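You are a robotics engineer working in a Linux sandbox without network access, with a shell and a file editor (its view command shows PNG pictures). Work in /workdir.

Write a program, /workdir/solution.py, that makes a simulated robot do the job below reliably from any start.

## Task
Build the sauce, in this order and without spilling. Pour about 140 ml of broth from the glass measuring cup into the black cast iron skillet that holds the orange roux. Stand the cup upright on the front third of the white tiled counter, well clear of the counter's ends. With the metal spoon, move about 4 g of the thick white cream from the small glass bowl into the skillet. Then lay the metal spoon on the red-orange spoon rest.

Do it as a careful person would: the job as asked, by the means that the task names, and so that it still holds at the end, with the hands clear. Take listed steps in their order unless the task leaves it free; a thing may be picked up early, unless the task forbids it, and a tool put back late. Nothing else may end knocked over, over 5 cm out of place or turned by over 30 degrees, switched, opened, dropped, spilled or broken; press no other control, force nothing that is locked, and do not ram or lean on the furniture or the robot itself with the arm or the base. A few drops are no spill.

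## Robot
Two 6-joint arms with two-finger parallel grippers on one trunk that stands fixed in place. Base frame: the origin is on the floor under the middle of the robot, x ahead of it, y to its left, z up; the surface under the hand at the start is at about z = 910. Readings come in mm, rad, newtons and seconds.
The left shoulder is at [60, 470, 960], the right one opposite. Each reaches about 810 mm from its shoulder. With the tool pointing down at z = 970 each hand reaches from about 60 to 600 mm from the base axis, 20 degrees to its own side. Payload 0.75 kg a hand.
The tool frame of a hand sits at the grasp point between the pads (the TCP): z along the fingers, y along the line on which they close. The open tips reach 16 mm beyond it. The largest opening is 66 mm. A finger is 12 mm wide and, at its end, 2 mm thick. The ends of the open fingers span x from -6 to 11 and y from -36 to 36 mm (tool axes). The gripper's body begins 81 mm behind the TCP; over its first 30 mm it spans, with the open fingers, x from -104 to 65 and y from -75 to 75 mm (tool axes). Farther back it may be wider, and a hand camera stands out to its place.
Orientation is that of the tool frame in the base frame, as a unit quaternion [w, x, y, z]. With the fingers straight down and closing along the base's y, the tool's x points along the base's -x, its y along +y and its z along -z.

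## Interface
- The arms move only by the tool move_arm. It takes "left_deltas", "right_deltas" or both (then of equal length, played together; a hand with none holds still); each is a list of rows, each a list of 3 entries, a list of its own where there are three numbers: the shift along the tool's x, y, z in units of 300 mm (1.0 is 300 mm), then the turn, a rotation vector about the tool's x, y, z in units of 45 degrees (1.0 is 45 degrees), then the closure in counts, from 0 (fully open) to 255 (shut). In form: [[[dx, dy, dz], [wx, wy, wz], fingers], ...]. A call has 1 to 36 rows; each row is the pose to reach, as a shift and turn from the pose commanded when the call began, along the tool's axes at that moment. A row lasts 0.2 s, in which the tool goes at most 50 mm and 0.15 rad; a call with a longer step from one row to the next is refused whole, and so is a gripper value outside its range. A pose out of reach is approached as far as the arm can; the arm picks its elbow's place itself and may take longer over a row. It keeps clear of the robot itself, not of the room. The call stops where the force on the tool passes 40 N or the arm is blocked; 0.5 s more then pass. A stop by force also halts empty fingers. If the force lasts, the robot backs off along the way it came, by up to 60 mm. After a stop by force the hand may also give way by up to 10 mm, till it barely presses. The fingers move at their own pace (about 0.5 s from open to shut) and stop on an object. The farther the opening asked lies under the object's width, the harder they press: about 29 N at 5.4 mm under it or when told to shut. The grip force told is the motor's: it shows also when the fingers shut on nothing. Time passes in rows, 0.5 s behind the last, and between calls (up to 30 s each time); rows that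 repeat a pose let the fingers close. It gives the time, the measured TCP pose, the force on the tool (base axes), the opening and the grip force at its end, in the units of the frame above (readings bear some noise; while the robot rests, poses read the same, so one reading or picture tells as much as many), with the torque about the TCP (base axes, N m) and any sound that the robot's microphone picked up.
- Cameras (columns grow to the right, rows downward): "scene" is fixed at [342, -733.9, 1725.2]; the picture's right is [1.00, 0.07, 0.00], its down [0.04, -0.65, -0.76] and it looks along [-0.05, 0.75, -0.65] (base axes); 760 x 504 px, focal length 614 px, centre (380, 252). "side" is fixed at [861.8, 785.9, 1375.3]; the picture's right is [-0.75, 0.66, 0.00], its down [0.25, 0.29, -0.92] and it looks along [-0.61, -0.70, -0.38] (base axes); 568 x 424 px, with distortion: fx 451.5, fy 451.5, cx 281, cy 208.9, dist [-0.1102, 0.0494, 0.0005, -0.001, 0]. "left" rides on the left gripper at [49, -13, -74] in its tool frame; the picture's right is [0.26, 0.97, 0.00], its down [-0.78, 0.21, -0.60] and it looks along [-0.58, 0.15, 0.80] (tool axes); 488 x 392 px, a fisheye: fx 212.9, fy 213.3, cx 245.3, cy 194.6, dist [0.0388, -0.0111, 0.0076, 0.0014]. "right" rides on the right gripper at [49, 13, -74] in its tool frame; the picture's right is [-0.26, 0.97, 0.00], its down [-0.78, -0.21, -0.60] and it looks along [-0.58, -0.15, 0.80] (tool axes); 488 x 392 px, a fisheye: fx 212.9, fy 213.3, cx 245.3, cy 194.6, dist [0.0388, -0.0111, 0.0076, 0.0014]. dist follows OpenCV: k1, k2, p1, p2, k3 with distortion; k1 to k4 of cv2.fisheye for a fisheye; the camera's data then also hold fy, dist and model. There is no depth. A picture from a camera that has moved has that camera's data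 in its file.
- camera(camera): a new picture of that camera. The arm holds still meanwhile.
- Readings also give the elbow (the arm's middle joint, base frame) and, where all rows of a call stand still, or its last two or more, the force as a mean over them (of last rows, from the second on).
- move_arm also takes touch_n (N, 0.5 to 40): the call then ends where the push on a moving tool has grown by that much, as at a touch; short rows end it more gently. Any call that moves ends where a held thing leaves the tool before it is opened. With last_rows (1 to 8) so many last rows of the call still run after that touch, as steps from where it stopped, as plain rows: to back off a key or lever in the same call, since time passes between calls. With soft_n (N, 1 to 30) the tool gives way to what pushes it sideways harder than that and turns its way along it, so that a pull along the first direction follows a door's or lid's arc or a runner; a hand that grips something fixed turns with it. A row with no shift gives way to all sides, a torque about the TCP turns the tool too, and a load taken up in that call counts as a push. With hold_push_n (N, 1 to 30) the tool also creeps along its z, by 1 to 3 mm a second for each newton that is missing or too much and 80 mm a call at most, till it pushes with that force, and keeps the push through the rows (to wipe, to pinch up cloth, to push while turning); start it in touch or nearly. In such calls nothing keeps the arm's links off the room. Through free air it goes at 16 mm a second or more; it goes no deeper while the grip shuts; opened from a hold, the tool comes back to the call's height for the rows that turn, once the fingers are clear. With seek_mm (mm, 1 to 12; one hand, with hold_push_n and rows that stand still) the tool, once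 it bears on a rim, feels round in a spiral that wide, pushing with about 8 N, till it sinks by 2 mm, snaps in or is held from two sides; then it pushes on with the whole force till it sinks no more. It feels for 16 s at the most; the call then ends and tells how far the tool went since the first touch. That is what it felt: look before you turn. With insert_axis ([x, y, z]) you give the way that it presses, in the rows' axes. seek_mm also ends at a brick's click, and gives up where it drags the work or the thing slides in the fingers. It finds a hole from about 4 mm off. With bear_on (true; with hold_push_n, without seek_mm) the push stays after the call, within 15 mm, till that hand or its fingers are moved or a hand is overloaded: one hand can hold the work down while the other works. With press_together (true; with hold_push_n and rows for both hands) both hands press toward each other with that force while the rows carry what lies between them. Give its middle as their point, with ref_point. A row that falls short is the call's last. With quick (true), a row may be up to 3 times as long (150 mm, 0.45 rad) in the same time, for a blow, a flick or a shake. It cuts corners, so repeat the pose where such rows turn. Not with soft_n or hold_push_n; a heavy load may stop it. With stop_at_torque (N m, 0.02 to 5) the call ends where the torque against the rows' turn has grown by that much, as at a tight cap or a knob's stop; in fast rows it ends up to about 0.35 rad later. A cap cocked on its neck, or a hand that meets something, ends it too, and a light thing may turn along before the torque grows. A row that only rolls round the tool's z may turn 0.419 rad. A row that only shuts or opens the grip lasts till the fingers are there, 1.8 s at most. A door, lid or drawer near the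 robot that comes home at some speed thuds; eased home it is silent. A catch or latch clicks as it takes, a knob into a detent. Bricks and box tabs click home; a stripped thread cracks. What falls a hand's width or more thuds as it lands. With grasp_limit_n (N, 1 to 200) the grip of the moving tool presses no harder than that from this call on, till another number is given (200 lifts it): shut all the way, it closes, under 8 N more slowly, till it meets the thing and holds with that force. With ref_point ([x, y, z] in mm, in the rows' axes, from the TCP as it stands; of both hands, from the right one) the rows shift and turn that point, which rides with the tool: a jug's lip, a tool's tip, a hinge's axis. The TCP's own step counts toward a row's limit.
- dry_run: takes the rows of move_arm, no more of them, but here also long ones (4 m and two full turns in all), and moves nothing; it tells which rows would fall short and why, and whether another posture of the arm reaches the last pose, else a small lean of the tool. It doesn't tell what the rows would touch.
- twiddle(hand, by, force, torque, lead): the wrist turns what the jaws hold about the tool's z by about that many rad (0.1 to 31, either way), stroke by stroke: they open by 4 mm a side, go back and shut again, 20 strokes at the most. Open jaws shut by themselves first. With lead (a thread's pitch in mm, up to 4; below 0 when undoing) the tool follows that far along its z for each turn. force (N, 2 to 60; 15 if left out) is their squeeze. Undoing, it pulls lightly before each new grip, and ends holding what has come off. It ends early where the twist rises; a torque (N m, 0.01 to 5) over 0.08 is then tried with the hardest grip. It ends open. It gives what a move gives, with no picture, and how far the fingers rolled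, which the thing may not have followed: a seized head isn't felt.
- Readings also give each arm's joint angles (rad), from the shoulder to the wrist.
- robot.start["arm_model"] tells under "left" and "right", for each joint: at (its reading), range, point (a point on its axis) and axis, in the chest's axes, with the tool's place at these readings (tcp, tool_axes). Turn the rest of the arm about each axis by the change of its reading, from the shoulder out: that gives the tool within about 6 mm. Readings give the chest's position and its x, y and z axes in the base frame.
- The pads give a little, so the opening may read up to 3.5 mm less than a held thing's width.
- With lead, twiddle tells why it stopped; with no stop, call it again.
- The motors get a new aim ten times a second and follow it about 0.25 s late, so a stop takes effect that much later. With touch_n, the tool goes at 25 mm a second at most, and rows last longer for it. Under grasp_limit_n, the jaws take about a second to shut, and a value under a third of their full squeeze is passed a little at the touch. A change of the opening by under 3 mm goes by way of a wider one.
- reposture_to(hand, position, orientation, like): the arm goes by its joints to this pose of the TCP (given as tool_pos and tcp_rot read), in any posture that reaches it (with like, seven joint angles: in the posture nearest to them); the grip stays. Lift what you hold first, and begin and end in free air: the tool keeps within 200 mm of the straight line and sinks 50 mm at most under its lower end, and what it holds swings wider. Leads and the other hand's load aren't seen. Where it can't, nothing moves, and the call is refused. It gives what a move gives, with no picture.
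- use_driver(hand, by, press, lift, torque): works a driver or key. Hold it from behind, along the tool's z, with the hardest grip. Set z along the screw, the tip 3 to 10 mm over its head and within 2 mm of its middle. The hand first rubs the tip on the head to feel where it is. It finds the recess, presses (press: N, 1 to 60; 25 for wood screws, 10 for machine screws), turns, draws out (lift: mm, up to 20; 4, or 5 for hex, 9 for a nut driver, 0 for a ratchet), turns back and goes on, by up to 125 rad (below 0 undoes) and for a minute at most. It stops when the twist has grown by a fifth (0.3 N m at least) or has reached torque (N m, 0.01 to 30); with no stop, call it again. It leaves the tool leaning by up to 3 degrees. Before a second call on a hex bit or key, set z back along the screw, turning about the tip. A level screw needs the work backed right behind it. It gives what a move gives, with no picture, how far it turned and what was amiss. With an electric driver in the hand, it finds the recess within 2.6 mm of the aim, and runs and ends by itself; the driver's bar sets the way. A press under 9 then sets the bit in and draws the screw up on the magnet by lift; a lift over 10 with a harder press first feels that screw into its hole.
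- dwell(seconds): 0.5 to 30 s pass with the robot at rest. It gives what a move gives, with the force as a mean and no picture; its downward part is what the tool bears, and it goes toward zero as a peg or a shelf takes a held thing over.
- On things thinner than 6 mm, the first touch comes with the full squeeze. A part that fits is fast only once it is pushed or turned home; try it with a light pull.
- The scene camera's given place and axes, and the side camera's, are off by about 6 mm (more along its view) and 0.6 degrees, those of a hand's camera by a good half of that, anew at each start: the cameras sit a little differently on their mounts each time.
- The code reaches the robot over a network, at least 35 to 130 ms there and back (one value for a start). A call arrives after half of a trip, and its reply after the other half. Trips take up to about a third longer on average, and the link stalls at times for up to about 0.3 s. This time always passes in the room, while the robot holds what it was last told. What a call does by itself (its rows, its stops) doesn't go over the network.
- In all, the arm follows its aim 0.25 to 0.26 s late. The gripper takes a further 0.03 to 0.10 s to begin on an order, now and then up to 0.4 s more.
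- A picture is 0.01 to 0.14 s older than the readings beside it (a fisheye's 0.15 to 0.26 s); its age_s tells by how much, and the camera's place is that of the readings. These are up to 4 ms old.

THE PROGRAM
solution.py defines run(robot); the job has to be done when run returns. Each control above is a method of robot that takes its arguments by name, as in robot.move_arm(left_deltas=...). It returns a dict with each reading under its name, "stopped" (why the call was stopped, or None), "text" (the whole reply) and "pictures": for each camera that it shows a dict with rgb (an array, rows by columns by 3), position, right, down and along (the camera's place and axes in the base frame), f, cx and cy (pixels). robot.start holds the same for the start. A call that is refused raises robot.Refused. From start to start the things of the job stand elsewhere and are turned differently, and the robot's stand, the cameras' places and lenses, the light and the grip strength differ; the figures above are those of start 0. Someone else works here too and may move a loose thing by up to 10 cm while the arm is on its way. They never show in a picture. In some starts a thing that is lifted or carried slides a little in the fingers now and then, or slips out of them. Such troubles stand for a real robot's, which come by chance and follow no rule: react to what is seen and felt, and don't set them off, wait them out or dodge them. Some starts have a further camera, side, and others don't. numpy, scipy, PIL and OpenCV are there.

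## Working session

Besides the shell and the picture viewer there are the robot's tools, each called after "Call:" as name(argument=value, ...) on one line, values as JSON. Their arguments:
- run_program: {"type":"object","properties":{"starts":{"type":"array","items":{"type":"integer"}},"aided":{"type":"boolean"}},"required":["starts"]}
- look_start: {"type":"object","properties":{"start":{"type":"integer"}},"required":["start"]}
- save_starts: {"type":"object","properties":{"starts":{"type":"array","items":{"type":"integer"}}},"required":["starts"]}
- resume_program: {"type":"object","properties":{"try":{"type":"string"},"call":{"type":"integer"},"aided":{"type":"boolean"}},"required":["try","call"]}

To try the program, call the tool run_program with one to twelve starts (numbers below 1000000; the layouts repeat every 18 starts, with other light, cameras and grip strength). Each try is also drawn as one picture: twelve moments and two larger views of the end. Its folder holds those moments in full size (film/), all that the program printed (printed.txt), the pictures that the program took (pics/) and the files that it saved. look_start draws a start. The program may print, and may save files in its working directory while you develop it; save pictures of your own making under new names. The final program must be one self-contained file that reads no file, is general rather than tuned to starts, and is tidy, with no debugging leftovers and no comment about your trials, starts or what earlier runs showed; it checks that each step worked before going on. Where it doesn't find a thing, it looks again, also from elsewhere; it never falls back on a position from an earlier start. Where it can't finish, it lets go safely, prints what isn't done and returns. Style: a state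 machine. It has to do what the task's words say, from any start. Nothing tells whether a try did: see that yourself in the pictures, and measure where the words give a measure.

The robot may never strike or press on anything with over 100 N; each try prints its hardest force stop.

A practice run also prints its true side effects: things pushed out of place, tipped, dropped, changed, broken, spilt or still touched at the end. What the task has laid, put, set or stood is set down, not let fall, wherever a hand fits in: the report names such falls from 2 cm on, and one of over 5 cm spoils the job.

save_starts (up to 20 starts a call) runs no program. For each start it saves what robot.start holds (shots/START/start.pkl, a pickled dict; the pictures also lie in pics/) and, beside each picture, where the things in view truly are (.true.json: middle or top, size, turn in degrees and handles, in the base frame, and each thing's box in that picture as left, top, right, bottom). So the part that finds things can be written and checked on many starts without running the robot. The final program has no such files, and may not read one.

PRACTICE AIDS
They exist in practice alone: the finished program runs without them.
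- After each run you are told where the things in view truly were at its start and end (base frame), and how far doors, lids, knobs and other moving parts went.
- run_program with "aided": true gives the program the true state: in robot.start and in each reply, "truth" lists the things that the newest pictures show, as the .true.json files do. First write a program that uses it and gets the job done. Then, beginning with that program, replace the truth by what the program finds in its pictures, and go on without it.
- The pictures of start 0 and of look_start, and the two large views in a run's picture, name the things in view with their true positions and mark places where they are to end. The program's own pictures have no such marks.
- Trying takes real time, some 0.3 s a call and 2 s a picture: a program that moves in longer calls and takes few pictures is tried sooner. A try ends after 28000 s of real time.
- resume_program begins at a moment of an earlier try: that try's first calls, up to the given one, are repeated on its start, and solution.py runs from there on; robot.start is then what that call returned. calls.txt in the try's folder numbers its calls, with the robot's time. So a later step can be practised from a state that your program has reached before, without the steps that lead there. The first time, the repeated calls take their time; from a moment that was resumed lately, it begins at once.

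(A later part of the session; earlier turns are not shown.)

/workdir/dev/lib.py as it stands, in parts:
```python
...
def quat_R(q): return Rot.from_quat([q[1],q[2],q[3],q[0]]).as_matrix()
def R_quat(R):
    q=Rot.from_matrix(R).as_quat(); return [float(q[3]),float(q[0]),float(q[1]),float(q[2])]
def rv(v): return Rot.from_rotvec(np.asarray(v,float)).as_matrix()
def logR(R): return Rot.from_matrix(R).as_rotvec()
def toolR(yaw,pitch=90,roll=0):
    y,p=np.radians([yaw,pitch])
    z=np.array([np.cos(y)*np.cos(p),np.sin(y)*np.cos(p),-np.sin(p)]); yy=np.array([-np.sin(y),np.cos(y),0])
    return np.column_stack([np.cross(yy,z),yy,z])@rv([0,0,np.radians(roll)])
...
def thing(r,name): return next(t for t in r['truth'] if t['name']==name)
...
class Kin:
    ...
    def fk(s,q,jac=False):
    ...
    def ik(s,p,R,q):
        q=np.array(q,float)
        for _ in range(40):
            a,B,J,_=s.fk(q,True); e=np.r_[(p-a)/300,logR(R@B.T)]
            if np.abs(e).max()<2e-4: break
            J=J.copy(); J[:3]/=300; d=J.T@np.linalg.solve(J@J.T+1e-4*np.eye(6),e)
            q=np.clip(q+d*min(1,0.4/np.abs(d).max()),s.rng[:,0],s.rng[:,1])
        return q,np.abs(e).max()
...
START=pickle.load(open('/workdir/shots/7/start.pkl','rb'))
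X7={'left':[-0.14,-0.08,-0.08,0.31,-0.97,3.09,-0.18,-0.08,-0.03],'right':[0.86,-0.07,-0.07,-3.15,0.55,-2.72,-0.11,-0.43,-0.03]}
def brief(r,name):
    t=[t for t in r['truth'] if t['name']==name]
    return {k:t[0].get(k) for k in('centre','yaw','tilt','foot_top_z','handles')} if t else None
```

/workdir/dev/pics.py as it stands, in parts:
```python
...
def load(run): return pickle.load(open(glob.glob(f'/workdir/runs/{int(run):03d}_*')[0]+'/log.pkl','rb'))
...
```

```bash
cd /workdir; cat > dev/t7.py <<'E'
from lib import *
import glob
def truth(s):
    T={}
    for f in glob.glob(f'/workdir/shots/{s}/pics/*.true.json'):
        for t in json.load(open(f))['things']: T[t['name']]=t
    return T
def spoonR(yaw,tilt,lean=20):
    # spoon pointing to yaw, tip down by tilt
    return toolR(yaw+180,90+lean-tilt)
if __name__=='__main__':
  K=Kin(START,'left'); 
  def sol(p,R):
    best=None
    for q6 in(-2,0,2):
        q,e=K.ik(np.array(p,float),R,[np.arctan2(470-p[1],p[0]-60),0,1.5,0,1.5,q6])
        if best is None or e<best[1]: best=q,e
    return np.round(best[0],2),'' if best[1]<1e-3 else 'FAIL'
  for s in range(18):
    T=truth(s); sp=T['spoon']; re=T['spoon rest']; b=np.array(T['prep bowl']['centre']); sk=np.array(T['cast iron skillet']['centre'])+[47,47,0]
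    print(s,sp['centre'][:2],sp['yaw'],*sol(sp['centre'][:2]+[925],spoonR(sp['yaw'],0)),*sol(sp['centre'][:2]+[1000],spoonR(sp['yaw'],0)),re['centre'][:2],re['yaw']+90,*sol(re['centre'][:2]+[990],spoonR(re['yaw']+90,0)))
    for rel in (180,135):
      o=[]
      for c,tl,z in((b,0,975),(b,35,940),(sk,0,1000),(sk,85,970)):
        y=np.degrees(np.arctan2(c[1]-470,c[0]-60))+rel; R=spoonR(y,tl); o+=list(sol(np.r_[c[:2],z]-R@[60,0,35],R))
      print('     ',rel,*o)
E
python3 dev/t7.py
```

```text
0 [343.0, 369.0] 171.0 [0.31 0.14 1.9  0.05 1.45 0.14]  [0.31 0.05 1.75 0.05 1.69 0.15]  [360.0, 485.0] 0.0 [-0.06 -0.38  2.23  0.03  0.94  3.05] FAIL
      180 [ 0.68  0.77  0.66  0.    2.06 -0.  ]  [ 0.68  0.19  1.58 -0.    1.11 -0.  ]  [ 0.99  0.92  0.43 -0.    2.01 -0.02] FAIL [ 0.99  0.1   1.91  0.   -0.01 -0.  ] 
      135 [ 0.87  0.6   0.97 -0.2   1.86 -0.63]  [ 0.68  0.19  1.58  0.2   1.19 -0.85]  [ 1.14  1.1   0.03 -0.21  2.2  -0.73] FAIL [ 0.68  0.33  1.58  1.26  1.01 -1.71] 
1 [368.0, 381.0] -3.0 [ 0.34 -0.21  2.31 -0.15  0.7  -2.75]  [ 0.34 -0.31  2.14 -0.12  0.98 -2.8 ]  [373.0, 498.0] 180.0 [-0.07  0.11  1.71 -0.03  1.67 -0.07] 
      180 [ 0.68  0.77  0.66  0.    2.06 -0.  ]  [ 0.68  0.19  1.58 -0.    1.11 -0.  ]  [ 0.99  0.92  0.43 -0.    2.01 -0.02] FAIL [ 0.99  0.1   1.91  0.   -0.01 -0.  ] 
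      135 [ 0.87  0.6   0.97 -0.2   1.86 -0.63]  [ 0.68  0.19  1.58  0.2   1.19 -0.85]  [ 1.14  1.1   0.03 -0.21  2.2  -0.73] FAIL [ 0.68  0.33  1.58  1.26  1.01 -1.71] 
2 [340.0, 390.0] -90.0 [ 0.04 -0.12  2.23  0.4   1.06  1.41]  [ 0.04 -0.23  2.06  0.36  1.31  1.52]  [423.0, 471.0] 89.0 [ 0.18  0.06  1.77 -0.35  1.38 -1.32] 
      180 [ 0.58  0.6   0.96  0.    1.93 -0.  ]  [ 0.58  0.1   1.71 -0.    1.07 -0.  ]  [ 0.93  0.9   0.43 -0.    2.02 -0.  ] FAIL [ 0.93 -0.02  2.07  0.01 -0.04 -0.01] 
      135 [ 0.78  0.47  1.18 -0.2   1.78 -0.6 ]  [ 0.58  0.1   1.71  0.2   1.16 -0.86]  [ 1.09  0.88  0.43 -0.21  2.02 -0.69] FAIL [ 0.59  0.21  1.76  1.29  1.02 -1.79] 
3 [447.0, 331.0] -166.0 [0.26 0.45 1.43 0.17 1.57 0.48]  [0.26 0.4  1.26 0.17 1.79 0.52]  [410.0, 435.0] 0.0 [ 0.12 -0.21  2.08 -0.05  0.93 -2.99] 
      180 [ 0.7   0.87  0.54  0.    2.   -0.  ] FAIL [ 0.7   0.44  1.22 -0.    1.23 -0.  ]  [ 0.97  1.14  0.03  0.    2.2  -0.  ] FAIL [ 0.97  0.31  1.61 -0.    0.08  0.  ] 
      135 [ 0.86  1.1   0.03 -0.25  2.2  -0.75] FAIL [ 0.69  0.44  1.21  0.19  1.31 -0.82]  [ 1.09  0.93  0.43 -0.15  2.   -0.59] FAIL [ 0.7   0.56  1.21  1.18  1.02 -1.54] 
4 [297.0, 334.0] 4.0 [ 0.7  -0.33  2.42 -0.33  0.82 -2.18]  [ 0.7  -0.43  2.24 -0.27  1.09 -2.28]  [385.0, 520.0] 227.0 [-0.26  0.12  1.7   0.18  1.62  0.54] 
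      180 [ 0.68  0.77  0.66  0.    2.06 -0.  ]  [ 0.68  0.19  1.58 -0.    1.11 -0.  ]  [ 0.99  0.92  0.43 -0.    2.01 -0.02] FAIL [ 0.99  0.1   1.91  0.   -0.01 -0.  ] 
      135 [ 0.87  0.6   0.97 -0.2   1.86 -0.63]  [ 0.68  0.19  1.58  0.2   1.19 -0.85]  [ 1.14  1.1   0.03 -0.21  2.2  -0.73] FAIL [ 0.68  0.33  1.58  1.26  1.01 -1.71] 
5 [346.0, 224.0] 4.0 [ 0.86  0.03  2.04 -0.36  0.88 -2.01]  [ 0.86 -0.06  1.88 -0.31  1.12 -2.11]  [308.0, 370.0] 172.0 [ 0.33 -0.04  1.9   0.07  1.63  0.19] 
      180 [ 0.84  0.87  0.54  0.    2.   -0.  ] FAIL [ 0.84  0.43  1.22 -0.    1.23 -0.  ]  [ 1.07  1.15  0.03  0.    2.2  -0.  ] FAIL [ 1.08  0.36  1.53 -0.    0.11  0.  ] 
      135 [ 1.01  1.1   0.03 -0.25  2.2  -0.75] FAIL [ 0.84  0.44  1.22  0.19  1.31 -0.82]  [ 1.2   0.94  0.43 -0.14  2.   -0.56] FAIL [ 0.82  0.62  1.11  1.15  1.03 -1.49] 
6 [395.0, 320.0] -15.0 [ 0.46 -0.06  2.16 -0.1   0.7  -2.88]  [ 0.46 -0.16  2.   -0.08  0.97 -2.91]  [360.0, 435.0] 0.0 [ 0.15 -0.37  2.23 -0.06  0.94 -2.96] 
      180 [ 0.77  1.1   0.03  0.    2.2  -0.  ] FAIL [ 0.77  0.3   1.42 -0.    1.15 -0.  ]  [ 1.03  1.13  0.03  0.    2.2  -0.  ] FAIL [ 1.03  0.23  1.73 -0.01  0.04  0.01] 
      135 [ 0.95  0.79  0.64 -0.22  2.   -0.67]  [ 0.77  0.31  1.42  0.2   1.24 -0.84]  [ 1.17  0.92  0.43 -0.16  2.   -0.64] FAIL [ 0.75  0.46  1.37  1.21  1.01 -1.62] 
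7 [365.0, 367.0] 167.0 [0.31 0.2  1.81 0.03 1.47 0.07]  [0.31 0.13 1.66 0.03 1.71 0.08]  [360.0, 485.0] 0.0 [-0.06 -0.38  2.23  0.03  0.94  3.05] FAIL
      180 [ 0.68  0.77  0.66  0.    2.06 -0.  ]  [ 0.68  0.19  1.58 -0.    1.11 -0.  ]  [ 0.99  0.92  0.43 -0.    2.01 -0.02] FAIL [ 0.99  0.1   1.91  0.   -0.01 -0.  ] 
      135 [ 0.87  0.6   0.97 -0.2   1.86 -0.63]  [ 0.68  0.19  1.58  0.2   1.19 -0.85]  [ 1.14  1.1   0.03 -0.21  2.2  -0.73] FAIL [ 0.68  0.33  1.58  1.26  1.01 -1.71] 
8 [255.0, 311.0] 84.0 [ 0.88 -0.08  2.18 -0.26  1.3  -0.7 ]  [ 0.88 -0.18  2.01 -0.25  1.56 -0.76]  [342.0, 500.0] 1.0 [-0.13 -0.44  2.28  0.05  0.96  3.  ] 
      180 [ 0.44  0.57  1.02  0.    1.9  -0.  ]  [ 0.44  0.07  1.74 -0.    1.07 -0.  ]  [ 0.99  0.92  0.43 -0.    2.01 -0.02] FAIL [ 0.99  0.1   1.91  0.   -0.01 -0.  ] 
      135 [ 0.64  0.44  1.23 -0.19  1.76 -0.59]  [ 0.44  0.07  1.74  0.2   1.15 -0.86]  [ 1.14  1.1   0.03 -0.21  2.2  -0.73] FAIL [ 0.68  0.33  1.58  1.26  1.01 -1.71] 
9 [319.0, 386.0] -162.0 [0.19 0.03 2.05 0.17 1.38 0.45]  [ 0.19 -0.07  1.89  0.17  1.62  0.49]  [370.0, 557.0] 218.0 [-0.34  0.12  1.7   0.11  1.66  0.31] 
      180 [ 0.58  0.6   0.96  0.    1.93 -0.  ]  [ 0.58  0.1   1.71 -0.    1.07 -0.  ]  [ 0.93  0.9   0.43 -0.    2.02 -0.  ] FAIL [ 0.93 -0.02  2.07  0.01 -0.04 -0.01] 
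      135 [ 0.78  0.47  1.18 -0.2   1.78 -0.6 ]  [ 0.58  0.1   1.71  0.2   1.16 -0.86]  [ 1.09  0.88  0.43 -0.21  2.02 -0.69] FAIL [ 0.59  0.21  1.76  1.29  1.02 -1.79] 
10 [370.0, 313.0] 169.0 [0.42 0.27 1.71 0.08 1.5  0.21]  [0.42 0.2  1.55 0.08 1.73 0.23]  [398.0, 423.0] 177.0 [0.12 0.19 1.59 0.02 1.7  0.07] 
      180 [ 0.7   0.87  0.54  0.    2.   -0.  ] FAIL [ 0.7   0.44  1.22 -0.    1.23 -0.  ]  [ 0.97  1.14  0.03  0.    2.2  -0.  ] FAIL [ 0.97  0.31  1.61 -0.    0.08  0.  ] 
      135 [ 0.86  1.1   0.03 -0.25  2.2  -0.75] FAIL [ 0.69  0.44  1.21  0.19  1.31 -0.82]  [ 1.09  0.93  0.43 -0.15  2.   -0.59] FAIL [ 0.7   0.56  1.21  1.18  1.02 -1.54] 
11 [404.0, 408.0] 155.0 [ 0.22  0.28  1.7  -0.07  1.51 -0.2 ]  [ 0.22  0.21  1.54 -0.07  1.73 -0.22]  [360.0, 535.0] 0.0 [-0.27 -0.35  2.21  0.11  0.95  2.82] 
      180 [ 0.58  0.6   0.96  0.    1.93 -0.  ]  [ 0.58  0.1   1.71 -0.    1.07 -0.  ]  [ 0.93  0.9   0.43 -0.    2.02 -0.  ] FAIL [ 0.93 -0.02  2.07  0.01 -0.04 -0.01] 
      135 [ 0.78  0.47  1.18 -0.2   1.78 -0.6 ]  [ 0.58  0.1   1.71  0.2   1.16 -0.86]  [ 1.09  0.88  0.43 -0.21  2.02 -0.69] FAIL [ 0.59  0.21  1.76  1.29  1.02 -1.79] 
12 [386.0, 420.0] 165.0 [ 0.17  0.23  1.78 -0.03  1.48 -0.08]  [ 0.17  0.15  1.62 -0.03  1.72 -0.09]  [410.0, 535.0] 0.0 [-0.23 -0.19  2.06  0.1   0.93  2.87] 
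      180 [ 0.52  0.9   0.43  0.    2.17 -0.  ]  [ 0.52  0.24  1.52 -0.    1.12 -0.  ]  [ 0.86  0.91  0.43 -0.    2.01 -0.01] FAIL [ 0.86  0.07  1.95 -0.   -0.02 -0.  ] 
      135 [ 0.7   0.66  0.86 -0.21  1.91 -0.64]  [ 0.51  0.24  1.52  0.2   1.21 -0.84]  [ 1.01  1.1   0.03 -0.22  2.2  -0.73] FAIL [ 0.54  0.3   1.63  1.27  1.01 -1.73] 
13 [425.0, 351.0] 147.0 [ 0.35  0.39  1.53 -0.08  1.56 -0.21]  [ 0.35  0.33  1.37 -0.08  1.79 -0.23]  [410.0, 485.0] 0.0 [-0.05 -0.21  2.08  0.02  0.92  3.05] FAIL
      180 [ 0.61  1.1   0.03  0.    2.2  -0.  ] FAIL [ 0.61  0.33  1.39 -0.    1.17 -0.  ]  [ 0.92  0.93  0.43 -0.01  2.01 -0.04] FAIL [ 0.92  0.19  1.79 -0.01  0.03  0.01] 
      135 [ 0.79  0.84  0.53 -0.22  2.05 -0.69]  [ 0.61  0.33  1.38  0.19  1.25 -0.84]  [ 1.06  0.92  0.43 -0.17  2.01 -0.65] FAIL [ 0.63  0.42  1.44  1.23  1.01 -1.65] 
14 [443.0, 355.0] -23.0 [0.27 0.03 2.04 0.07 0.72 2.97]  [ 0.27 -0.06  1.89  0.05  0.97  2.99]  [410.0, 485.0] 0.0 [-0.05 -0.21  2.08  0.02  0.92  3.05] FAIL
      180 [ 0.61  1.1   0.03  0.    2.2  -0.  ] FAIL [ 0.61  0.33  1.39 -0.    1.17 -0.  ]  [ 0.92  0.93  0.43 -0.01  2.01 -0.04] FAIL [ 0.92  0.19  1.79 -0.01  0.03  0.01] 
      135 [ 0.79  0.84  0.53 -0.22  2.05 -0.69]  [ 0.61  0.33  1.38  0.19  1.25 -0.84]  [ 1.06  0.92  0.43 -0.17  2.01 -0.65] FAIL [ 0.63  0.42  1.44  1.23  1.01 -1.65] 
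15 [375.0, 319.0] 6.0 [ 0.57 -0.08  2.18 -0.31  0.79 -2.28]  [ 0.57 -0.18  2.02 -0.25  1.04 -2.37]  [378.0, 474.0] 180.0 [-0.01  0.12  1.7  -0.    1.67 -0.01] 
      180 [ 0.68  0.77  0.66  0.    2.06 -0.  ]  [ 0.68  0.19  1.58 -0.    1.11 -0.  ]  [ 0.99  0.92  0.43 -0.    2.01 -0.02] FAIL [ 0.99  0.1   1.91  0.   -0.01 -0.  ] 
      135 [ 0.87  0.6   0.97 -0.2   1.86 -0.63]  [ 0.68  0.19  1.58  0.2   1.19 -0.85]  [ 1.14  1.1   0.03 -0.21  2.2  -0.73] FAIL [ 0.68  0.33  1.58  1.26  1.01 -1.71] 
16 [364.0, 165.0] -7.0 [ 0.9   0.17  1.86 -0.32  0.88 -2.19]  [ 0.9   0.09  1.7  -0.27  1.11 -2.27]  [410.0, 335.0] 0.0 [ 0.45 -0.11  1.98 -0.18  0.97 -2.61] 
      180 [ 0.84  0.95  0.43 -0.    2.01 -0.02] FAIL [ 0.84  0.78  0.61 -0.    1.48 -0.  ]  [ 1.06  1.16  0.03 -0.03  2.2  -0.2 ] FAIL [ 1.05  0.6   1.13 -0.    0.27  0.  ] 
      135 [ 0.98  1.14  0.03 -0.21  2.2  -0.72] FAIL [ 0.83  0.79  0.6   0.18  1.56 -0.77]  [ 1.17  1.16  0.03 -0.17  2.19 -0.8 ] FAIL [ 0.82  1.09  0.22  0.96  1.21 -1.07] FAIL
17 [314.0, 255.0] -176.0 [0.58 0.19 1.83 0.21 1.41 0.58]  [0.58 0.11 1.68 0.21 1.64 0.63]  [315.0, 360.0] -9.0 [ 0.49 -0.45  2.29 -0.13  0.98 -2.75] 
      180 [ 0.84  0.87  0.54  0.    2.   -0.  ] FAIL [ 0.84  0.43  1.22 -0.    1.23 -0.  ]  [ 1.07  1.15  0.03  0.    2.2  -0.  ] FAIL [ 1.08  0.36  1.53 -0.    0.11  0.  ] 
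      135 [ 1.01  1.1   0.03 -0.25  2.2  -0.75] FAIL [ 0.84  0.44  1.22  0.19  1.31 -0.82]  [ 1.2   0.94  0.43 -0.14  2.   -0.56] FAIL [ 0.82  0.62  1.11  1.15  1.03 -1.49] 
```

```bash
cd /workdir; cat > dev/arm3.py <<'E'
from lib import *
import time
BAND=np.array([.005,.011,.008,.005,.005,.006])
class Arm3:
    def __init__(s,robot,side,log,delta=None):
        s.robot=robot; s.side=side; s.log=log; s.r=robot.start; s.grip=0
        s.K=Kin(robot.start if 'arm_model' in robot.start else START,side)
        s.delta=np.zeros(6) if delta is None else np.radians(delta[:6])
        s.lag=np.column_stack([np.zeros(6),BAND]); s.cov=np.array([np.diag([.006**2,.002**2])]*6); s.dirn=np.zeros(6)
        s.sync()
    def read(s): return s.K.ik(np.array(s.r[s.side+'_tool_pos']),quat_R(s.r[s.side+'_tcp_rot']),joints(s.r,s.side))[0]
    def sync(s): s.qc=s.read(); s.q=s.qc+s.delta; s.p,s.R=s.K.fk(s.q); s.aim=s.q.copy()
    def pose(s): return s.K.fk(s.q)
    def joints(s,qs,grip=None,hold=1,learn=True,quiet=False,**kw):
        if grip is not None: s.grip=grip
        last=s.q.copy(); cmds=[]
        for q in qs:
            moved=np.abs(q-last)>.0015; s.dirn=np.where(moved,np.sign(q-last),s.dirn); last=np.where(moved,q,last)
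            cmds.append(q-s.delta-s.lag[:,0]+s.dirn*s.lag[:,1]*.85)
        q0=s.q.copy(); s.aim=qs[-1]; s.p,s.R=s.K.fk(s.aim)
        ok=s.send(cmds+[cmds[-1]]*hold,**kw)
        if ok and learn:
            for j in range(6):
                s.cov[j,0,0]+=(.002+.01*min(.5,np.abs(s.q-q0)[1:].max()))**2
                h=np.array([1,-s.dirn[j]]); k=s.cov[j]@h/(h@s.cov[j]@h+.002**2)
                s.lag[j]+=k*(s.q[j]-s.delta[j]-s.qc[j]-h@s.lag[j]); s.cov[j]-=np.outer(k,h@s.cov[j])
        if not quiet: s.show()
        return ok
    def show(s):
        p,R=s.pose(); m=lambda v:np.round(v*1000).astype(int)
        print(f"t={s.r['time']} w{s.wall:.0f} {s.side[0]} aim {np.round(s.p,1)} err {np.round(p-s.p,1)} rot {np.round(np.degrees(logR(R@s.R.T)),1)} dir {s.dirn.astype(int)} lag {m(s.q-s.delta-s.qc)} sag {m(s.lag[:,0])} b {m(s.lag[:,1])} F {s.r[s.side+'_force']} w {s.r[s.side+'_width']} q {np.round(s.q,2)} {s.r['stopped'] or ''}")
    def send(s,qs,**kw):
        s.wall=0
        for i in range(0,len(qs),36):
            ch=qs[i:i+36]; p0,R0=s.K.fk(s.qc); rows=[]
            for q in ch:
                p,R=s.K.fk(q); rows.append([(R0.T@(p-p0)/300).tolist(),(logR(R0.T@R)/(np.pi/4)).tolist(),int(s.grip)])
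            t=time.time(); s.r=s.robot.move_arm(**{s.side+'_deltas':rows},**kw); s.wall+=time.time()-t; s.qc=ch[-1]; s.q=s.read()+s.delta
            extra=[l for l in s.r['text'].split('\n') if not l.startswith(('time','left_','right_','chest','left joints','right joints'))]
            if extra: print('   ',extra)
            s.log.append(dict(kind='move',side=s.side,qc=s.qc.copy(),rows=np.array(ch),q=s.q-s.delta,dirn=s.dirn.copy(),wall=time.time()-t,r={k:v for k,v in s.r.items() if k!='pictures'}))
            if s.r['stopped'] or 'out of reach' in s.r['text']: s.sync(); return False
        return True
    def ease(s,n):
        t=np.arange(1,n+1)/n; return t*t*(3-2*t)
    def path(s,poses,**kw):
        q=s.aim; qs=[]
        for p,R in poses:
            q,err=s.K.ik(p,R,q)
            if err>1e-3: print('IK fail',p,np.round(q,2),err)
            qs.append(q)
        return s.joints(qs,**kw)
    def go(s,p=None,R=None,step=35,turn=0.11,about=None,**kw):
        p=s.p if p is None else np.array(p,float); R=s.R if R is None else R
        o=np.zeros(3) if about is None else np.asarray(about,float)
        w=logR(s.R.T@R); a=s.p+s.R@o; b=p+R@o
        n=int(np.ceil(1.5*max(1,(np.linalg.norm(b-a)+np.linalg.norm(o)*np.linalg.norm(w))/step,np.linalg.norm(w)/turn)))
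        return s.path([(a+(b-a)*t-s.R@rv(w*t)@o,s.R@rv(w*t)) for t in s.ease(n)],**kw)
    def solve(s,p,R):
        best=None
        for q6 in(s.aim[5],-2,0,2):
            q,e=s.K.ik(p,R,[np.sign(s.K.ax[0,2])*np.arctan2(p[1]-s.K.pt[0,1],p[0]-s.K.pt[0,0]),0,1.5,0,1.3,q6])
            if best is None or e<best[1]-1e-3: best=q,e
        if best[1]>1e-3: print('solve fail',p,np.round(best[0],2))
        return best[0]
    def swing(s,p,R,**kw):
        q=s.solve(np.array(p,float),R); ps=[s.K.fk(s.aim+(q-s.aim)*t) for t in np.linspace(0,1,21)]
        m=max(max(np.linalg.norm(a[0]-b[0])/100,np.linalg.norm(logR(a[1].T@b[1]))/.35) for a,b in zip(ps,ps[1:]))*20
        return s.joints([s.aim+(q-s.aim)*t for t in s.ease(int(np.ceil(1.5*m+1)))],quick=True,**kw)
    def settle(s,tol=1.5,n=3,**kw):
        for _ in range(n):
            p,R=s.pose()
            if np.linalg.norm(p-s.p)<tol and np.linalg.norm(logR(R@s.R.T))<0.012: break
            if not s.joints([s.aim],**kw): return False
        return True
    def close(s,grip,n=4,**kw): s.grip=grip; s.send([s.qc]*n,**kw); s.show()
    def snap(s,cam=None,tag=''):
        cam=cam or s.side; t=time.time()
        r=s.robot.camera(camera=cam)
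        s.log.append(dict(kind='pic',side=s.side,cam=cam,tag=tag,pic=r['pictures'][cam],truth=r.get('truth'),delta=s.delta.copy(),pose=s.pose(),wall=time.time()-t,r={k:v for k,v in s.r.items() if k!='pictures'}))
        print('  snap',cam,tag,round(time.time()-t,1),brief(r,'spoon') if r.get('truth') else '')
        return r
def heading(a): return np.array([np.cos(np.radians(a)),np.sin(np.radians(a)),0])
def frame(yaw,down=0,roll=0): return rv([0,0,np.radians(yaw)])@rv([0,np.radians(down),0])@rv([np.radians(roll),0,0])
E
cat > solution.py <<'E'
import sys,time; sys.path.insert(0,'/workdir/dev')
from arm3 import *
def run(robot):
    log=[]; t0=time.time()
    try:
        L=Arm3(robot,'left',log,X7['left'])
        t=thing(robot.start,'spoon'); c=np.array(t['centre'][:2]+[910.]); lean=25
        G=toolR(180,90+lean); g=np.array([3,0,3.5])-G@[3,0,16]      # tool in spoon frame
        def at(pt,P,yaw,down=0,roll=0):
            F=frame(yaw,down,roll); return np.array(P)+F@(g-pt),F@G
        O=np.zeros(3); B=np.array([65,0,0.]); TIP=np.array([94,0,10.])
        L.swing(*at(O,c+[0,0,50],t['yaw']),grip=130); L.settle(); L.snap(tag='pre')
        L.go(*at(O,c+[0,0,12],t['yaw']),step=12); L.settle()
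        L.go(*at(O,c,t['yaw']),step=4); L.settle(n=1); L.snap(tag='down')
        L.close(255); L.snap(tag='shut')
        L.go(*at(O,c+[0,0,90],t['yaw']),step=20); L.snap(tag='lift')
        b=np.array([380,210,910.]); y=-10; d=heading(y); ab=G.T@(B-g)
        def scoop(tag,depth):
            L.swing(*at(TIP,b+d*5+[0,0,70],y,30)); L.settle()
            L.go(*at(TIP,b+d*15+[0,0,29-depth],y,30),step=10); L.settle(n=1); L.snap(tag=tag+'dip')
            L.go(*at(B,b+d*0+[0,0,50],y,0),step=6,turn=.05,about=ab); L.snap(tag=tag+'out')
            L.go(*at(B,b+[0,0,90],y,0),step=15)
        scoop('a',12)
        sk=np.array([345,45,910.]); y2=-35
        L.go(*at(B,sk+[0,0,90],y2,0),step=20,about=ab); L.snap(tag='over')
        for dn,ro in((20,0),(35,20),(40,45),(45,75)):
            L.go(*at(B,sk+[0,0,90],y2,dn,ro),about=ab,hold=5); L.snap(tag=f'{dn}_{ro}')
        L.r=robot.dwell(seconds=3); L.snap(tag='wait'); L.snap('scene',tag='wait')
        L.go(*at(B,sk+[0,0,90],y2,0),about=ab); L.snap(tag='back')
        L.go(*at(B,b+[0,0,90],y,0),about=ab)
        scoop('b',12)
        w=np.array([470,290,910.])
        L.go(*at(B,w+[0,0,90],y,0),step=20,about=ab)
        L.go(*at(B,w+[0,0,90],y,45,75),about=ab,hold=15); L.snap(tag='spill')
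        L.go(*at(B,w+[0,0,90],y,0),about=ab); L.snap(tag='back2')
        r=np.array([360+62,485,910.]); y3=-7
        L.swing(*at(B,r+[0,0,50],y3)); L.settle(); L.snap(tag='rest')
        L.go(*at(B,r+[0,0,6],y3),step=6); L.settle(n=1); L.snap(tag='laid')
        L.close(130); L.go(L.p+[0,0,70]); L.snap(tag='end')
    finally:
        pickle.dump(log,open('log.pkl','wb')); print('wall',time.time()-t0)
E
cat > dev/fake.py <<'E'
from lib import *
class Fake:
    """kinematic stand-in to catch errors before a real run"""
    class Refused(Exception): pass
    def __init__(s,n=7):
        s.start=pickle.load(open(f'/workdir/shots/{n}/start.pkl','rb')); import glob
        T={}
        for f in glob.glob(f'/workdir/shots/{n}/pics/*.true.json'):
            for t in json.load(open(f))['things']: T[t['name']]=t
        s.start['truth']=list(T.values()); s.r=dict(s.start); s.K={h:Kin(s.start,h) for h in('left','right')}; s.r['stopped']=None; s.r['text']='time'; s.r['time']=0
    def move_arm(s,quick=False,**kw):
        s.r=dict(s.r)
        for h in s.K:
            rows=kw.get(h+'_deltas')
            if not rows: continue
            assert len(rows)<=36
            p0,R0=np.array(s.r[h+'_tool_pos']),quat_R(s.r[h+'_tcp_rot']); q=joints(s.r,h); pp,RR=p0,R0
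            for d,w,g in rows:
                p,R=p0+R0@np.array(d)*300,R0@rv(np.array(w)*np.pi/4); k=3 if quick else 1
                assert np.linalg.norm(p-pp)<50*k and np.linalg.norm(logR(R.T@RR))<.15*k,(p-pp,logR(R.T@RR))
                pp,RR=p,R; q,e=s.K[h].ik(p,R,q)
                if e>2e-3: print('FAKE unreachable',p,np.round(q,2))
            s.r[h+'_tool_pos']=p.tolist(); s.r[h+'_tcp_rot']=R_quat(R); s.r[h+'_joint angles']=np.insert(q,2,0).tolist(); n=len(rows)
        s.r['time']=round(s.r['time']+.2*n+.6,1); return s.r
    def dwell(s,seconds): s.r['time']+=seconds; return s.r
    def camera(s,camera): return {'pictures':s.start['pictures'],'truth':None}
if __name__=='__main__':
    import sys; sys.path.insert(0,'/workdir'); os.chdir('/tmp'); import solution; solution.run(Fake(int(sys.argv[1])))
E
python3 dev/fake.py 7 | sed -e 's/ err .* q / q /' | cut -c1-200
```

```text
t=1.8 w0 l aim [371.3 365.5 976.7] q [0.3  0.23 1.63 0.04 1.73 0.07] 
t=2.8 w0 l aim [371.3 365.5 976.7] q [0.31 0.2  1.61 0.02 1.74 0.08] 
t=3.8 w0 l aim [371.3 365.5 976.7] q [0.3  0.23 1.63 0.04 1.73 0.07] 
t=4.8 w0 l aim [371.3 365.5 976.7] q [0.31 0.22 1.62 0.03 1.73 0.08] 
  snap left pre 0.0 
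t=6.6 w0 l aim [371.3 365.5 938.7] q [0.3  0.27 1.7  0.03 1.61 0.07] 
t=7.6 w0 l aim [371.3 365.5 938.7] q [0.31 0.26 1.7  0.03 1.62 0.07] 
t=8.6 w0 l aim [371.3 365.5 938.7] q [0.3  0.26 1.7  0.03 1.61 0.07] 
t=10.4 w0 l aim [371.3 365.5 926.7] q [0.3  0.28 1.72 0.03 1.58 0.07] 
  snap left down 0.0 
t=11.8 w0 l aim [371.3 365.5 926.7] q [0.3  0.28 1.72 0.03 1.58 0.07] 
  snap left shut 0.0 
t=14.0 w0 l aim [ 371.3  365.6 1016.7] q [0.3  0.19 1.53 0.03 1.86 0.08] 
  snap left lift 0.0 
t=17.8 w0 l aim [ 302.5  223.7 1036.1] q [ 0.77  0.    1.65  0.05  1.56 -2.55] 
t=20.4 w0 l aim [312.4 221.9 983.1] q [ 0.75  0.06  1.76  0.05  1.39 -2.58] 
  snap left adip 0.0 
t=24.8 w0 l aim [309.6 222.4 976.7] q [ 0.95 -0.18  2.11 -0.38  0.92 -2.17] 
  snap left aout 0.0 
t=26.4 w0 l aim [ 309.5  222.5 1016.7] q [ 0.95 -0.22  2.01 -0.35  1.05 -2.24] 
t=30.4 w0 l aim [ 286.4   86.  1016.7] q [ 1.13  0.06  1.71 -0.25  1.   -2.52] 
  snap left over 0.0 
t=33.0 w0 l aim [ 294.7   80.2 1040.2] q [ 1.04  0.28  1.27 -0.04  1.51 -2.71] 
  snap left 20_0 0.0 
t=35.8 w0 l aim [ 301.1   68.7 1053.9] q [ 1.12  0.67  0.62 -0.24  2.12 -2.91] 
  snap left 35_20 0.0 
IK fail [ 300.75077113   66.21850333 1054.60148595] [ 1.17  0.78  0.46 -0.41  2.2  -3.05] 0.03480437694496872
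IK fail [ 300.41807625   64.85149977 1054.84428983] [ 1.19  0.85  0.35 -0.51  2.2  -3.05] 0.11156446241481127
IK fail [ 300.0402186    63.60338562 1054.97313738] [ 1.21  0.88  0.32 -0.6   2.2  -3.05] 0.1162929759121646
IK fail [ 299.72160862   62.70015435 1055.00979369] [ 1.23  0.96  0.15 -0.69  2.2  -3.05] 0.20226427072426564
IK fail [ 299.58876807   62.35300003 1055.01087184] [ 1.23  1.02  0.04 -0.74  2.2  -3.05] 0.2281362067377052
FAKE unreachable [ 303.28897646   62.26647199 1052.85967395] [ 1.17  0.78  0.46 -0.41  2.2  -3.05]
FAKE unreachable [ 311.19654871   50.74560447 1051.10227992] [ 1.19  0.85  0.35 -0.52  2.2  -3.05]
FAKE unreachable [ 313.03724924   47.42301984 1049.54416835] [ 1.22  0.88  0.32 -0.6   2.2  -3.05]
FAKE unreachable [ 322.07443156   36.8082469  1049.45027315] [ 1.23  0.92  0.24 -0.68  2.18 -3.05]
t=38.8 w0 l aim [ 329.8   30.  1049.8] q [ 1.23  0.87  0.35 -0.67  2.08 -2.93] 
  snap left 40_45 0.0 
IK fail [ 329.15646404   30.78689928 1049.89389412] [ 1.24  1.02  0.04 -0.75  2.2  -3.05] 0.01100789054930583
IK fail [ 327.35515727   32.91177738 1050.22728015] [ 1.24  1.03  0.04 -0.77  2.2  -3.05] 0.0411985660359943
IK fail [ 324.6524811    35.99270199 1050.72884727] [ 1.25  1.04  0.03 -0.82  2.2  -3.05] 0.0864165028835122
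IK fail [ 321.28800701   39.63511364 1051.34093792] [ 1.26  1.08  0.03 -0.89  2.2  -3.05] 0.1462742724165701
IK fail [ 317.4876766   43.4741433 1051.9909944] [ 1.29  1.22  0.03 -1.13  2.2  -3.05] 0.3643479146236503
IK fail [ 313.46390027   47.20471995 1052.5992545 ] [ 1.32  1.22  0.03 -1.28  2.2  -3.05] 0.5295134698497329
IK fail [ 309.42251505   50.59827231 1053.09432995] [ 1.36  1.22  0.03 -1.48  2.2  -3.05] 0.7421687761639235
IK fail [ 305.57343051   53.50417544 1053.43100962] [ 1.39  1.22  0.03 -1.6   2.14 -3.05] 0.883833206722841
IK fail [ 302.14052702   55.83688687 1053.60325674] [ 1.41  1.22  0.03 -1.64  2.08 -3.05] 0.9466367316366494
IK fail [ 299.36652486   57.5526721  1053.64636191] [ 1.43  1.22  0.03 -1.67  2.03 -3.05] 0.9768889473725366
IK fail [ 297.51001998   58.62108957 1053.62495119] [ 1.44  1.22  0.03 -1.68  2.01 -3.05] 0.9898240048669302
IK fail [ 296.8341936    58.9947979  1053.60693372] [ 1.44  1.22  0.03 -1.68  2.   -3.05] 0.9939912207327187
wall 0.24296879768371582Traceback (most recent call last):
  File "/workdir/dev/fake.py", line 28, in <module>
    import sys; sys.path.insert(0,'/workdir'); os.chdir('/tmp'); import solution; solution.run(Fake(int(sys.argv[1])))
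                                                                                  ~~~~~~~~~~~~^^^^^^^^^^^^^^^^^^^^^^^^
  File "/workdir/solution.py", line 27, in run
    L.go(*at(B,sk+[0,0,90],y2,dn,ro),about=ab,hold=5); L.snap(tag=f'{dn}_{ro}')
    ~~~~^^^^^^^^^^^^^^^^^^^^^^^^^^^^^^^^^^^^^^^^^^^^^
  File "/workdir/dev/arm3.py", line 58, in go
    return s.path([(a+(b-a)*t-s.R@rv(w*t)@o,s.R@rv(w*t)) for t in s.ease(n)],**kw)
           ~~~~~~^^^^^^^^^^^^^^^^^^^^^^^^^^^^^^^^^^^^^^^^^^^^^^^^^^^^^^^^^^^^^^^^^
  File "/workdir/dev/arm3.py", line 52, in path
    return s.joints(qs,**kw)
           ~~~~~~~~^^^^^^^^^
  File "/workdir/dev/arm3.py", line 21, in joints
    ok=s.send(cmds+[cmds[-1]]*hold,**kw)
  File "/workdir/dev/arm3.py", line 38, in send
    t=time.time(); s.r=s.robot.move_arm(**{s.side+'_deltas':rows},**kw); s.wall+=time.time()-t; s.qc=ch[-1]; s.q=s.read()+s.delta
                       ~~~~~~~~~~~~~~~~^^^^^^^^^^^^^^^^^^^^^^^^^^^^^^^^
  File "/workdir/dev/fake.py", line 20, in move_arm
    assert np.linalg.norm(p-pp)<50*k and np.linalg.norm(logR(R.T@RR))<.15*k,(p-pp,logR(R.T@RR))
           ^^^^^^^^^^^^^^^^^^^^^^^^^^^^^^^^^^^^^^^^^^^^^^^^^^^^^^^^^^^^^^^^
AssertionError: (array([  0.89031592,   5.67404524, -39.81161756]), array([-0.25756761,  0.06283378,  0.05869   ]))
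```

```bash
cd /workdir; cat > dev/t8.py <<'E'
from arm3 import *
import sys
K=Kin(START,'left'); lean=int(sys.argv[1]); G=toolR(180,90+lean); g=np.array([3,0,3.5])-G@[3,0,16]; B=np.array([65,0,0.])
body=np.array([[x,y,z] for x in(-104,65) for y in(-75,75) for z in(-81,-111)])
def sol(p,R):
    for q6 in(-2.3,2.3,0):
        q,e=K.ik(p,R,[np.arctan2(470-p[1],p[0]-60),0,1.5,0,1.,q6])
        if e<1e-3: return q
for r in (490,635):
  for dn in(0,20):
    print('r',r,'down',dn)
    for rel in (-90,-60,-30,-15,15,30,60,90):
        o=''
        for ro in(-100,-80,-60,-40,-20,0,20,40,60,80,100):
            F=frame(-60+rel,dn,ro); P=np.array([60,470,1000])+heading(-60)*r; p=P+F@(g-B); R=F@G; q=sol(p,R)
            o+=f"{'-':>17}" if q is None else f" {q[2]:3.1f}/{q[4]:3.1f}/{q[5]:4.1f}/{(p+body@R.T)[:,2].min()-910:3.0f}"
        print(f'{rel:4d}',o)
E
python3 dev/t8.py 25
```

```text
r 490 down 0
 -90                 -                -                -                -                - 0.9/1.8/ 1.3/136 1.4/1.3/ 1.0/108 1.7/1.0/ 0.6/ 77 2.0/0.8/-0.1/ 48 2.1/1.0/-0.7/ 24 2.2/1.4/-1.2/ -9
 -60                 -                -                - 0.6/2.2/ 2.1/ 77 1.1/1.8/ 1.9/108 1.4/1.4/ 1.7/136 1.8/0.9/ 1.5/108 2.0/0.5/ 1.3/ 77 2.3/0.2/-0.5/ 48 2.5/-0.7/ 1.7/ 24                -
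 -30  1.3/2.1/ 2.7/ -9 1.3/2.0/ 2.5/ 24 1.3/1.9/ 2.4/ 48 1.4/1.6/ 2.3/ 77 1.6/1.4/ 2.2/108 1.7/1.1/ 2.3/136 1.9/0.8/ 2.5/108                - 2.3/0.7/-2.5/ 48 2.4/1.0/-2.2/ 24 2.4/1.4/-2.0/ -9
 -15  1.7/1.9/ 2.5/ -9 1.6/1.8/ 2.4/ 24 1.6/1.6/ 2.4/ 48 1.7/1.4/ 2.4/ 77 1.7/1.2/ 2.5/108 1.8/1.0/ 2.7/136 1.9/0.8/ 3.0/108 2.0/0.9/-2.8/ 77 2.1/1.0/-2.5/ 48 2.2/1.3/-2.3/ 24 2.2/1.6/-2.2/ -9
  15  2.2/1.6/ 2.2/ -9 2.2/1.3/ 2.3/ 24 2.1/1.0/ 2.5/ 48 2.0/0.9/ 2.8/ 77 1.9/0.8/-3.0/108 1.8/1.0/-2.7/136 1.7/1.2/-2.5/108 1.7/1.4/-2.4/ 77 1.6/1.6/-2.4/ 48 1.6/1.8/-2.4/ 24 1.7/1.9/-2.5/ -9
  30  2.4/1.4/ 2.0/ -9 2.4/1.0/ 2.2/ 24 2.3/0.7/ 2.5/ 48                - 1.9/0.8/-2.5/108 1.7/1.1/-2.3/136 1.6/1.4/-2.2/108 1.4/1.6/-2.3/ 77 1.3/1.9/-2.4/ 48 1.3/2.0/-2.5/ 24 1.3/2.1/-2.7/ -9
  60                 - 2.5/-0.7/-1.7/ 24 2.3/0.2/ 0.5/ 48 2.0/0.5/-1.3/ 77 1.8/0.9/-1.6/108 1.4/1.4/-1.7/136 1.1/1.8/-1.9/108 0.6/2.2/-2.1/ 77                -                -                -
  90  2.2/1.4/ 1.2/ -9 2.1/1.0/ 0.7/ 24 2.0/0.8/ 0.1/ 48 1.7/1.0/-0.6/ 77 1.4/1.3/-1.0/108 0.9/1.8/-1.3/136                -                -                -                -                -
r 490 down 20
 -90                 -                -                -                -                - 0.9/1.7/ 1.4/202 1.4/1.3/ 1.2/175 1.7/0.8/ 0.8/145 2.0/0.6/ 0.1/100 2.1/0.8/-0.8/ 56 2.1/1.2/-1.3/ 17
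 -60                 -                -                -                - 0.7/2.0/ 2.1/175 1.2/1.6/ 1.9/202 1.5/1.2/ 1.9/175 1.9/0.7/ 1.9/145 2.1/0.3/ 2.2/100 2.4/0.4/-2.0/ 56 2.5/0.9/-1.9/ 17
 -30  1.3/2.1/ 3.0/ 17 1.1/2.1/ 2.9/ 56 1.0/2.0/ 2.8/100 1.1/1.9/ 2.7/145 1.2/1.7/ 2.6/175 1.4/1.5/ 2.5/202 1.6/1.2/ 2.6/175 1.8/1.0/ 2.8/145                - 2.2/1.0/-2.8/ 56 2.4/1.2/-2.5/ 17
 -15  1.6/1.8/ 2.9/ 17 1.5/1.8/ 2.9/ 56 1.4/1.8/ 2.9/100 1.3/1.7/ 2.8/145 1.3/1.6/ 2.8/175 1.4/1.5/ 2.8/202 1.5/1.3/ 2.9/175 1.7/1.3/ 3.0/145                - 2.0/1.3/-2.9/ 56 2.2/1.4/-2.7/ 17
  15  2.2/1.4/ 2.7/ 17 2.0/1.3/ 2.9/ 56                - 1.7/1.3/-3.0/145 1.5/1.3/-2.9/175 1.4/1.5/-2.8/202 1.3/1.6/-2.8/175 1.3/1.7/-2.8/145 1.4/1.8/-2.9/100 1.5/1.8/-2.9/ 56 1.6/1.8/-2.9/ 17
  30  2.4/1.2/ 2.5/ 17 2.2/1.0/ 2.8/ 56                - 1.8/1.0/-2.8/145 1.6/1.2/-2.6/175 1.4/1.5/-2.5/202 1.2/1.7/-2.6/175 1.1/1.9/-2.7/145 1.0/2.0/-2.8/100 1.1/2.1/-2.9/ 56 1.3/2.1/-3.0/ 17
  60  2.5/0.9/ 1.9/ 17 2.4/0.4/ 2.0/ 56 2.1/0.3/-2.2/100 1.9/0.7/-1.9/145 1.5/1.2/-1.9/175 1.2/1.6/-1.9/202 0.7/2.0/-2.1/175                -                -                -                -
  90  2.1/1.2/ 1.3/ 17 2.1/0.8/ 0.8/ 56 2.0/0.6/-0.1/100 1.7/0.8/-0.8/145 1.4/1.3/-1.2/175 0.9/1.7/-1.4/202                -                -                -                -                -
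r 635 down 0
 -90                 -                -                -                -                -                -                - 0.9/1.1/ 0.9/ 77 1.3/0.8/ 0.3/ 48 1.5/0.8/-0.5/ 24 1.6/1.1/-1.0/ -9
 -60                 -                -                -                -                -                - 1.0/1.1/ 1.7/108 1.4/0.6/ 1.6/ 77 1.7/-0.1/-2.7/ 48 1.9/-0.5/ 1.7/ 24                -
 -30                 -                -                -                - 0.6/1.7/ 2.5/108 1.0/1.3/ 2.4/136 1.3/0.9/ 2.5/108 1.5/0.7/ 2.9/ 77 1.7/0.6/-2.8/ 48 1.8/0.9/-2.4/ 24 1.8/1.2/-2.2/ -9
 -15  0.8/1.8/ 3.0/ -9 0.7/1.8/ 2.9/ 24 0.7/1.7/ 2.8/ 48 0.8/1.5/ 2.7/ 77 1.0/1.3/ 2.7/108 1.1/1.1/ 2.8/136 1.3/1.0/ 2.9/108 1.4/0.9/-3.0/ 77 1.5/1.0/-2.7/ 48 1.6/1.2/-2.5/ 24 1.6/1.4/-2.4/ -9
  15  1.6/1.4/ 2.4/ -9 1.6/1.2/ 2.5/ 24 1.5/1.0/ 2.7/ 48 1.4/0.9/ 3.0/ 77 1.3/1.0/-2.9/108 1.1/1.1/-2.8/136 1.0/1.3/-2.7/108 0.8/1.5/-2.7/ 77 0.7/1.7/-2.8/ 48 0.7/1.8/-2.9/ 24 0.8/1.8/-3.0/ -9
  30  1.8/1.2/ 2.2/ -9 1.8/0.9/ 2.4/ 24 1.7/0.6/ 2.8/ 48 1.5/0.7/-2.9/ 77 1.3/0.9/-2.5/108 1.0/1.3/-2.4/136 0.6/1.7/-2.5/108                -                -                -                -
  60                 - 1.9/-0.5/-1.7/ 24 1.7/0.1/-0.4/ 48 1.4/0.6/-1.6/ 77 1.0/1.1/-1.7/108                -                -                -                -                -                -
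  90  1.6/1.1/ 1.0/ -9 1.5/0.8/ 0.5/ 24 1.3/0.8/-0.3/ 48 0.9/1.1/-0.9/ 77                -                -                -                -                -                -                -
r 635 down 20
 -90                 -                -                -                -                -                -                - 0.9/1.1/ 1.0/145 1.3/0.6/ 0.4/100 1.5/0.6/-0.5/ 56 1.6/0.9/-1.1/ 17
 -60                 -                -                -                -                -                - 0.5/1.6/ 1.9/175 1.2/0.9/ 1.8/145 1.6/0.4/ 2.0/100 1.8/0.2/-2.2/ 56                -
 -30                 -                -                -                -                -                - 0.6/1.6/ 2.5/175 1.1/1.2/ 2.6/145 1.4/0.9/ 2.8/100 1.7/0.9/-3.0/ 56 1.8/1.0/-2.7/ 17
 -15  0.7/1.8/-2.9/ 17                -                -                -                -                - 0.4/1.7/ 2.7/175 0.9/1.4/ 2.8/145 1.2/1.3/ 3.0/100                - 1.6/1.2/-2.9/ 17
  15  1.6/1.2/ 2.9/ 17                - 1.2/1.3/-3.0/100 0.9/1.4/-2.8/145 0.4/1.7/-2.8/175                -                -                -                -                - 0.7/1.8/ 2.9/ 17
  30  1.8/1.0/ 2.7/ 17 1.7/0.9/ 3.0/ 56 1.4/0.9/-2.8/100 1.1/1.2/-2.6/145 0.6/1.6/-2.5/175                -                -                -                -                -                -
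  60                 - 1.8/0.2/ 2.2/ 56 1.6/0.4/-2.0/100 1.2/0.9/-1.8/145 0.5/1.6/-1.9/175                -                -                -                -                -                -
  90  1.6/1.0/ 1.1/ 17 1.5/0.6/ 0.5/ 56 1.3/0.6/-0.4/100 0.9/1.1/-1.0/145                -                -                -                -                -                -                -
```

```bash
cd /workdir; python3 - <<'E'
s=open('solution.py').read()
s=s.replace("y2=-35","y2=-38").replace("((20,0),(35,20),(40,45),(45,75))","((5,20),(10,40),(10,60),(10,75),(10,90))")
s=s.replace("sk+[0,0,90]","sk+[0,0,125]").replace("w+[0,0,90],y,45,75","w+[0,0,125],y,10,95").replace("w+[0,0,90]","w+[0,0,125]").replace("w=np.array([470,290,910.])","w=np.array([460,300,910.])")
s=s.replace("y=-10;","y=-15;").replace("y3=-7","y3=10")
open('solution.py','w').write(s)
E
python3 dev/fake.py 7 | sed -e 's/ err .* q / q /' | cut -c1-200 | tail -42
```

```text
t=17.8 w0 l aim [ 304.   230.4 1036.1] q [ 0.75 -0.    1.66  0.04  1.56 -2.65] 
t=20.4 w0 l aim [313.7 227.8 983.1] q [ 0.74  0.06  1.77  0.04  1.4  -2.67] 
  snap left adip 0.0 
t=24.8 w0 l aim [311.  228.5 976.7] q [ 0.92 -0.21  2.14 -0.34  0.88 -2.31] 
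  snap left aout 0.0 
t=26.4 w0 l aim [ 310.9  228.5 1016.7] q [ 0.91 -0.25  2.04 -0.31  1.01 -2.37] 
t=30.4 w0 l aim [ 288.7   89.  1051.7] q [ 1.11  0.03  1.63 -0.21  1.1  -2.63] 
  snap left over 0.0 
t=33.0 w0 l aim [ 286.4   83.5 1056.9] q [ 1.24  0.19  1.41 -0.47  1.42 -2.61] 
  snap left 5_20 0.0 
t=35.6 w0 l aim [ 284.7   78.5 1060. ] q [ 1.34  0.35  1.25 -0.7   1.68 -2.72] 
  snap left 10_40 0.0 
t=38.2 w0 l aim [ 281.7   76.  1055.7] q [ 1.42  0.45  1.27 -0.96  1.79 -2.77] 
  snap left 10_60 0.0 
t=40.6 w0 l aim [ 280.2   75.1 1051.7] q [ 1.46  0.52  1.32 -1.15  1.85 -2.81] 
  snap left 10_75 0.0 
t=43.0 w0 l aim [ 279.2   75.2 1047.4] q [ 1.48  0.57  1.4  -1.34  1.9  -2.84] 
  snap left 10_90 0.0 
  snap left wait 0.0 
  snap scene wait 0.0 
t=51.2 w0 l aim [ 288.7   89.  1051.7] q [ 1.11  0.02  1.63 -0.21  1.09 -2.63] 
  snap left back 0.0 
t=53.8 w0 l aim [ 310.9  228.5 1016.7] q [ 0.91 -0.24  2.04 -0.31  1.01 -2.37] 
t=55.4 w0 l aim [ 304.   230.4 1036.1] q [ 0.75 -0.    1.66  0.04  1.56 -2.65] 
t=58.0 w0 l aim [313.7 227.8 983.1] q [ 0.74  0.05  1.77  0.04  1.4  -2.67] 
  snap left bdip 0.0 
t=62.4 w0 l aim [311.  228.5 976.7] q [ 0.92 -0.21  2.14 -0.34  0.88 -2.31] 
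  snap left bout 0.0 
t=64.0 w0 l aim [ 310.9  228.5 1016.7] q [ 0.91 -0.25  2.04 -0.31  1.01 -2.37] 
t=66.8 w0 l aim [ 390.9  318.5 1051.7] q [ 0.48 -0.25  1.93 -0.11  1.04 -2.89] 
t=75.6 w0 l aim [ 387.4  302.2 1046. ] q [ 1.02  0.28  1.96 -1.38  1.82 -2.64] 
  snap left spill 0.0 
t=81.0 w0 l aim [ 391.   318.5 1051.7] q [ 0.48 -0.25  1.93 -0.11  1.03 -2.89] 
  snap left back2 0.0 
t=82.6 w0 l aim [351.6 472.6 976.7] q [ 0.06 -0.44  2.35 -0.14  0.81 -2.84] 
  snap left rest 0.0 
t=85.8 w0 l aim [351.6 472.6 932.7] q [ 0.06 -0.37  2.45 -0.17  0.64 -2.8 ] 
  snap left laid 0.0 
t=87.2 w0 l aim [351.6 472.6 932.7] q [ 0.06 -0.37  2.45 -0.17  0.64 -2.8 ] 
t=88.6 w0 l aim [ 351.6  472.6 1002.7] q [ 0.06 -0.47  2.28 -0.12  0.91 -2.85] 
  snap left end 0.0 
wall 0.29944348335266113
```

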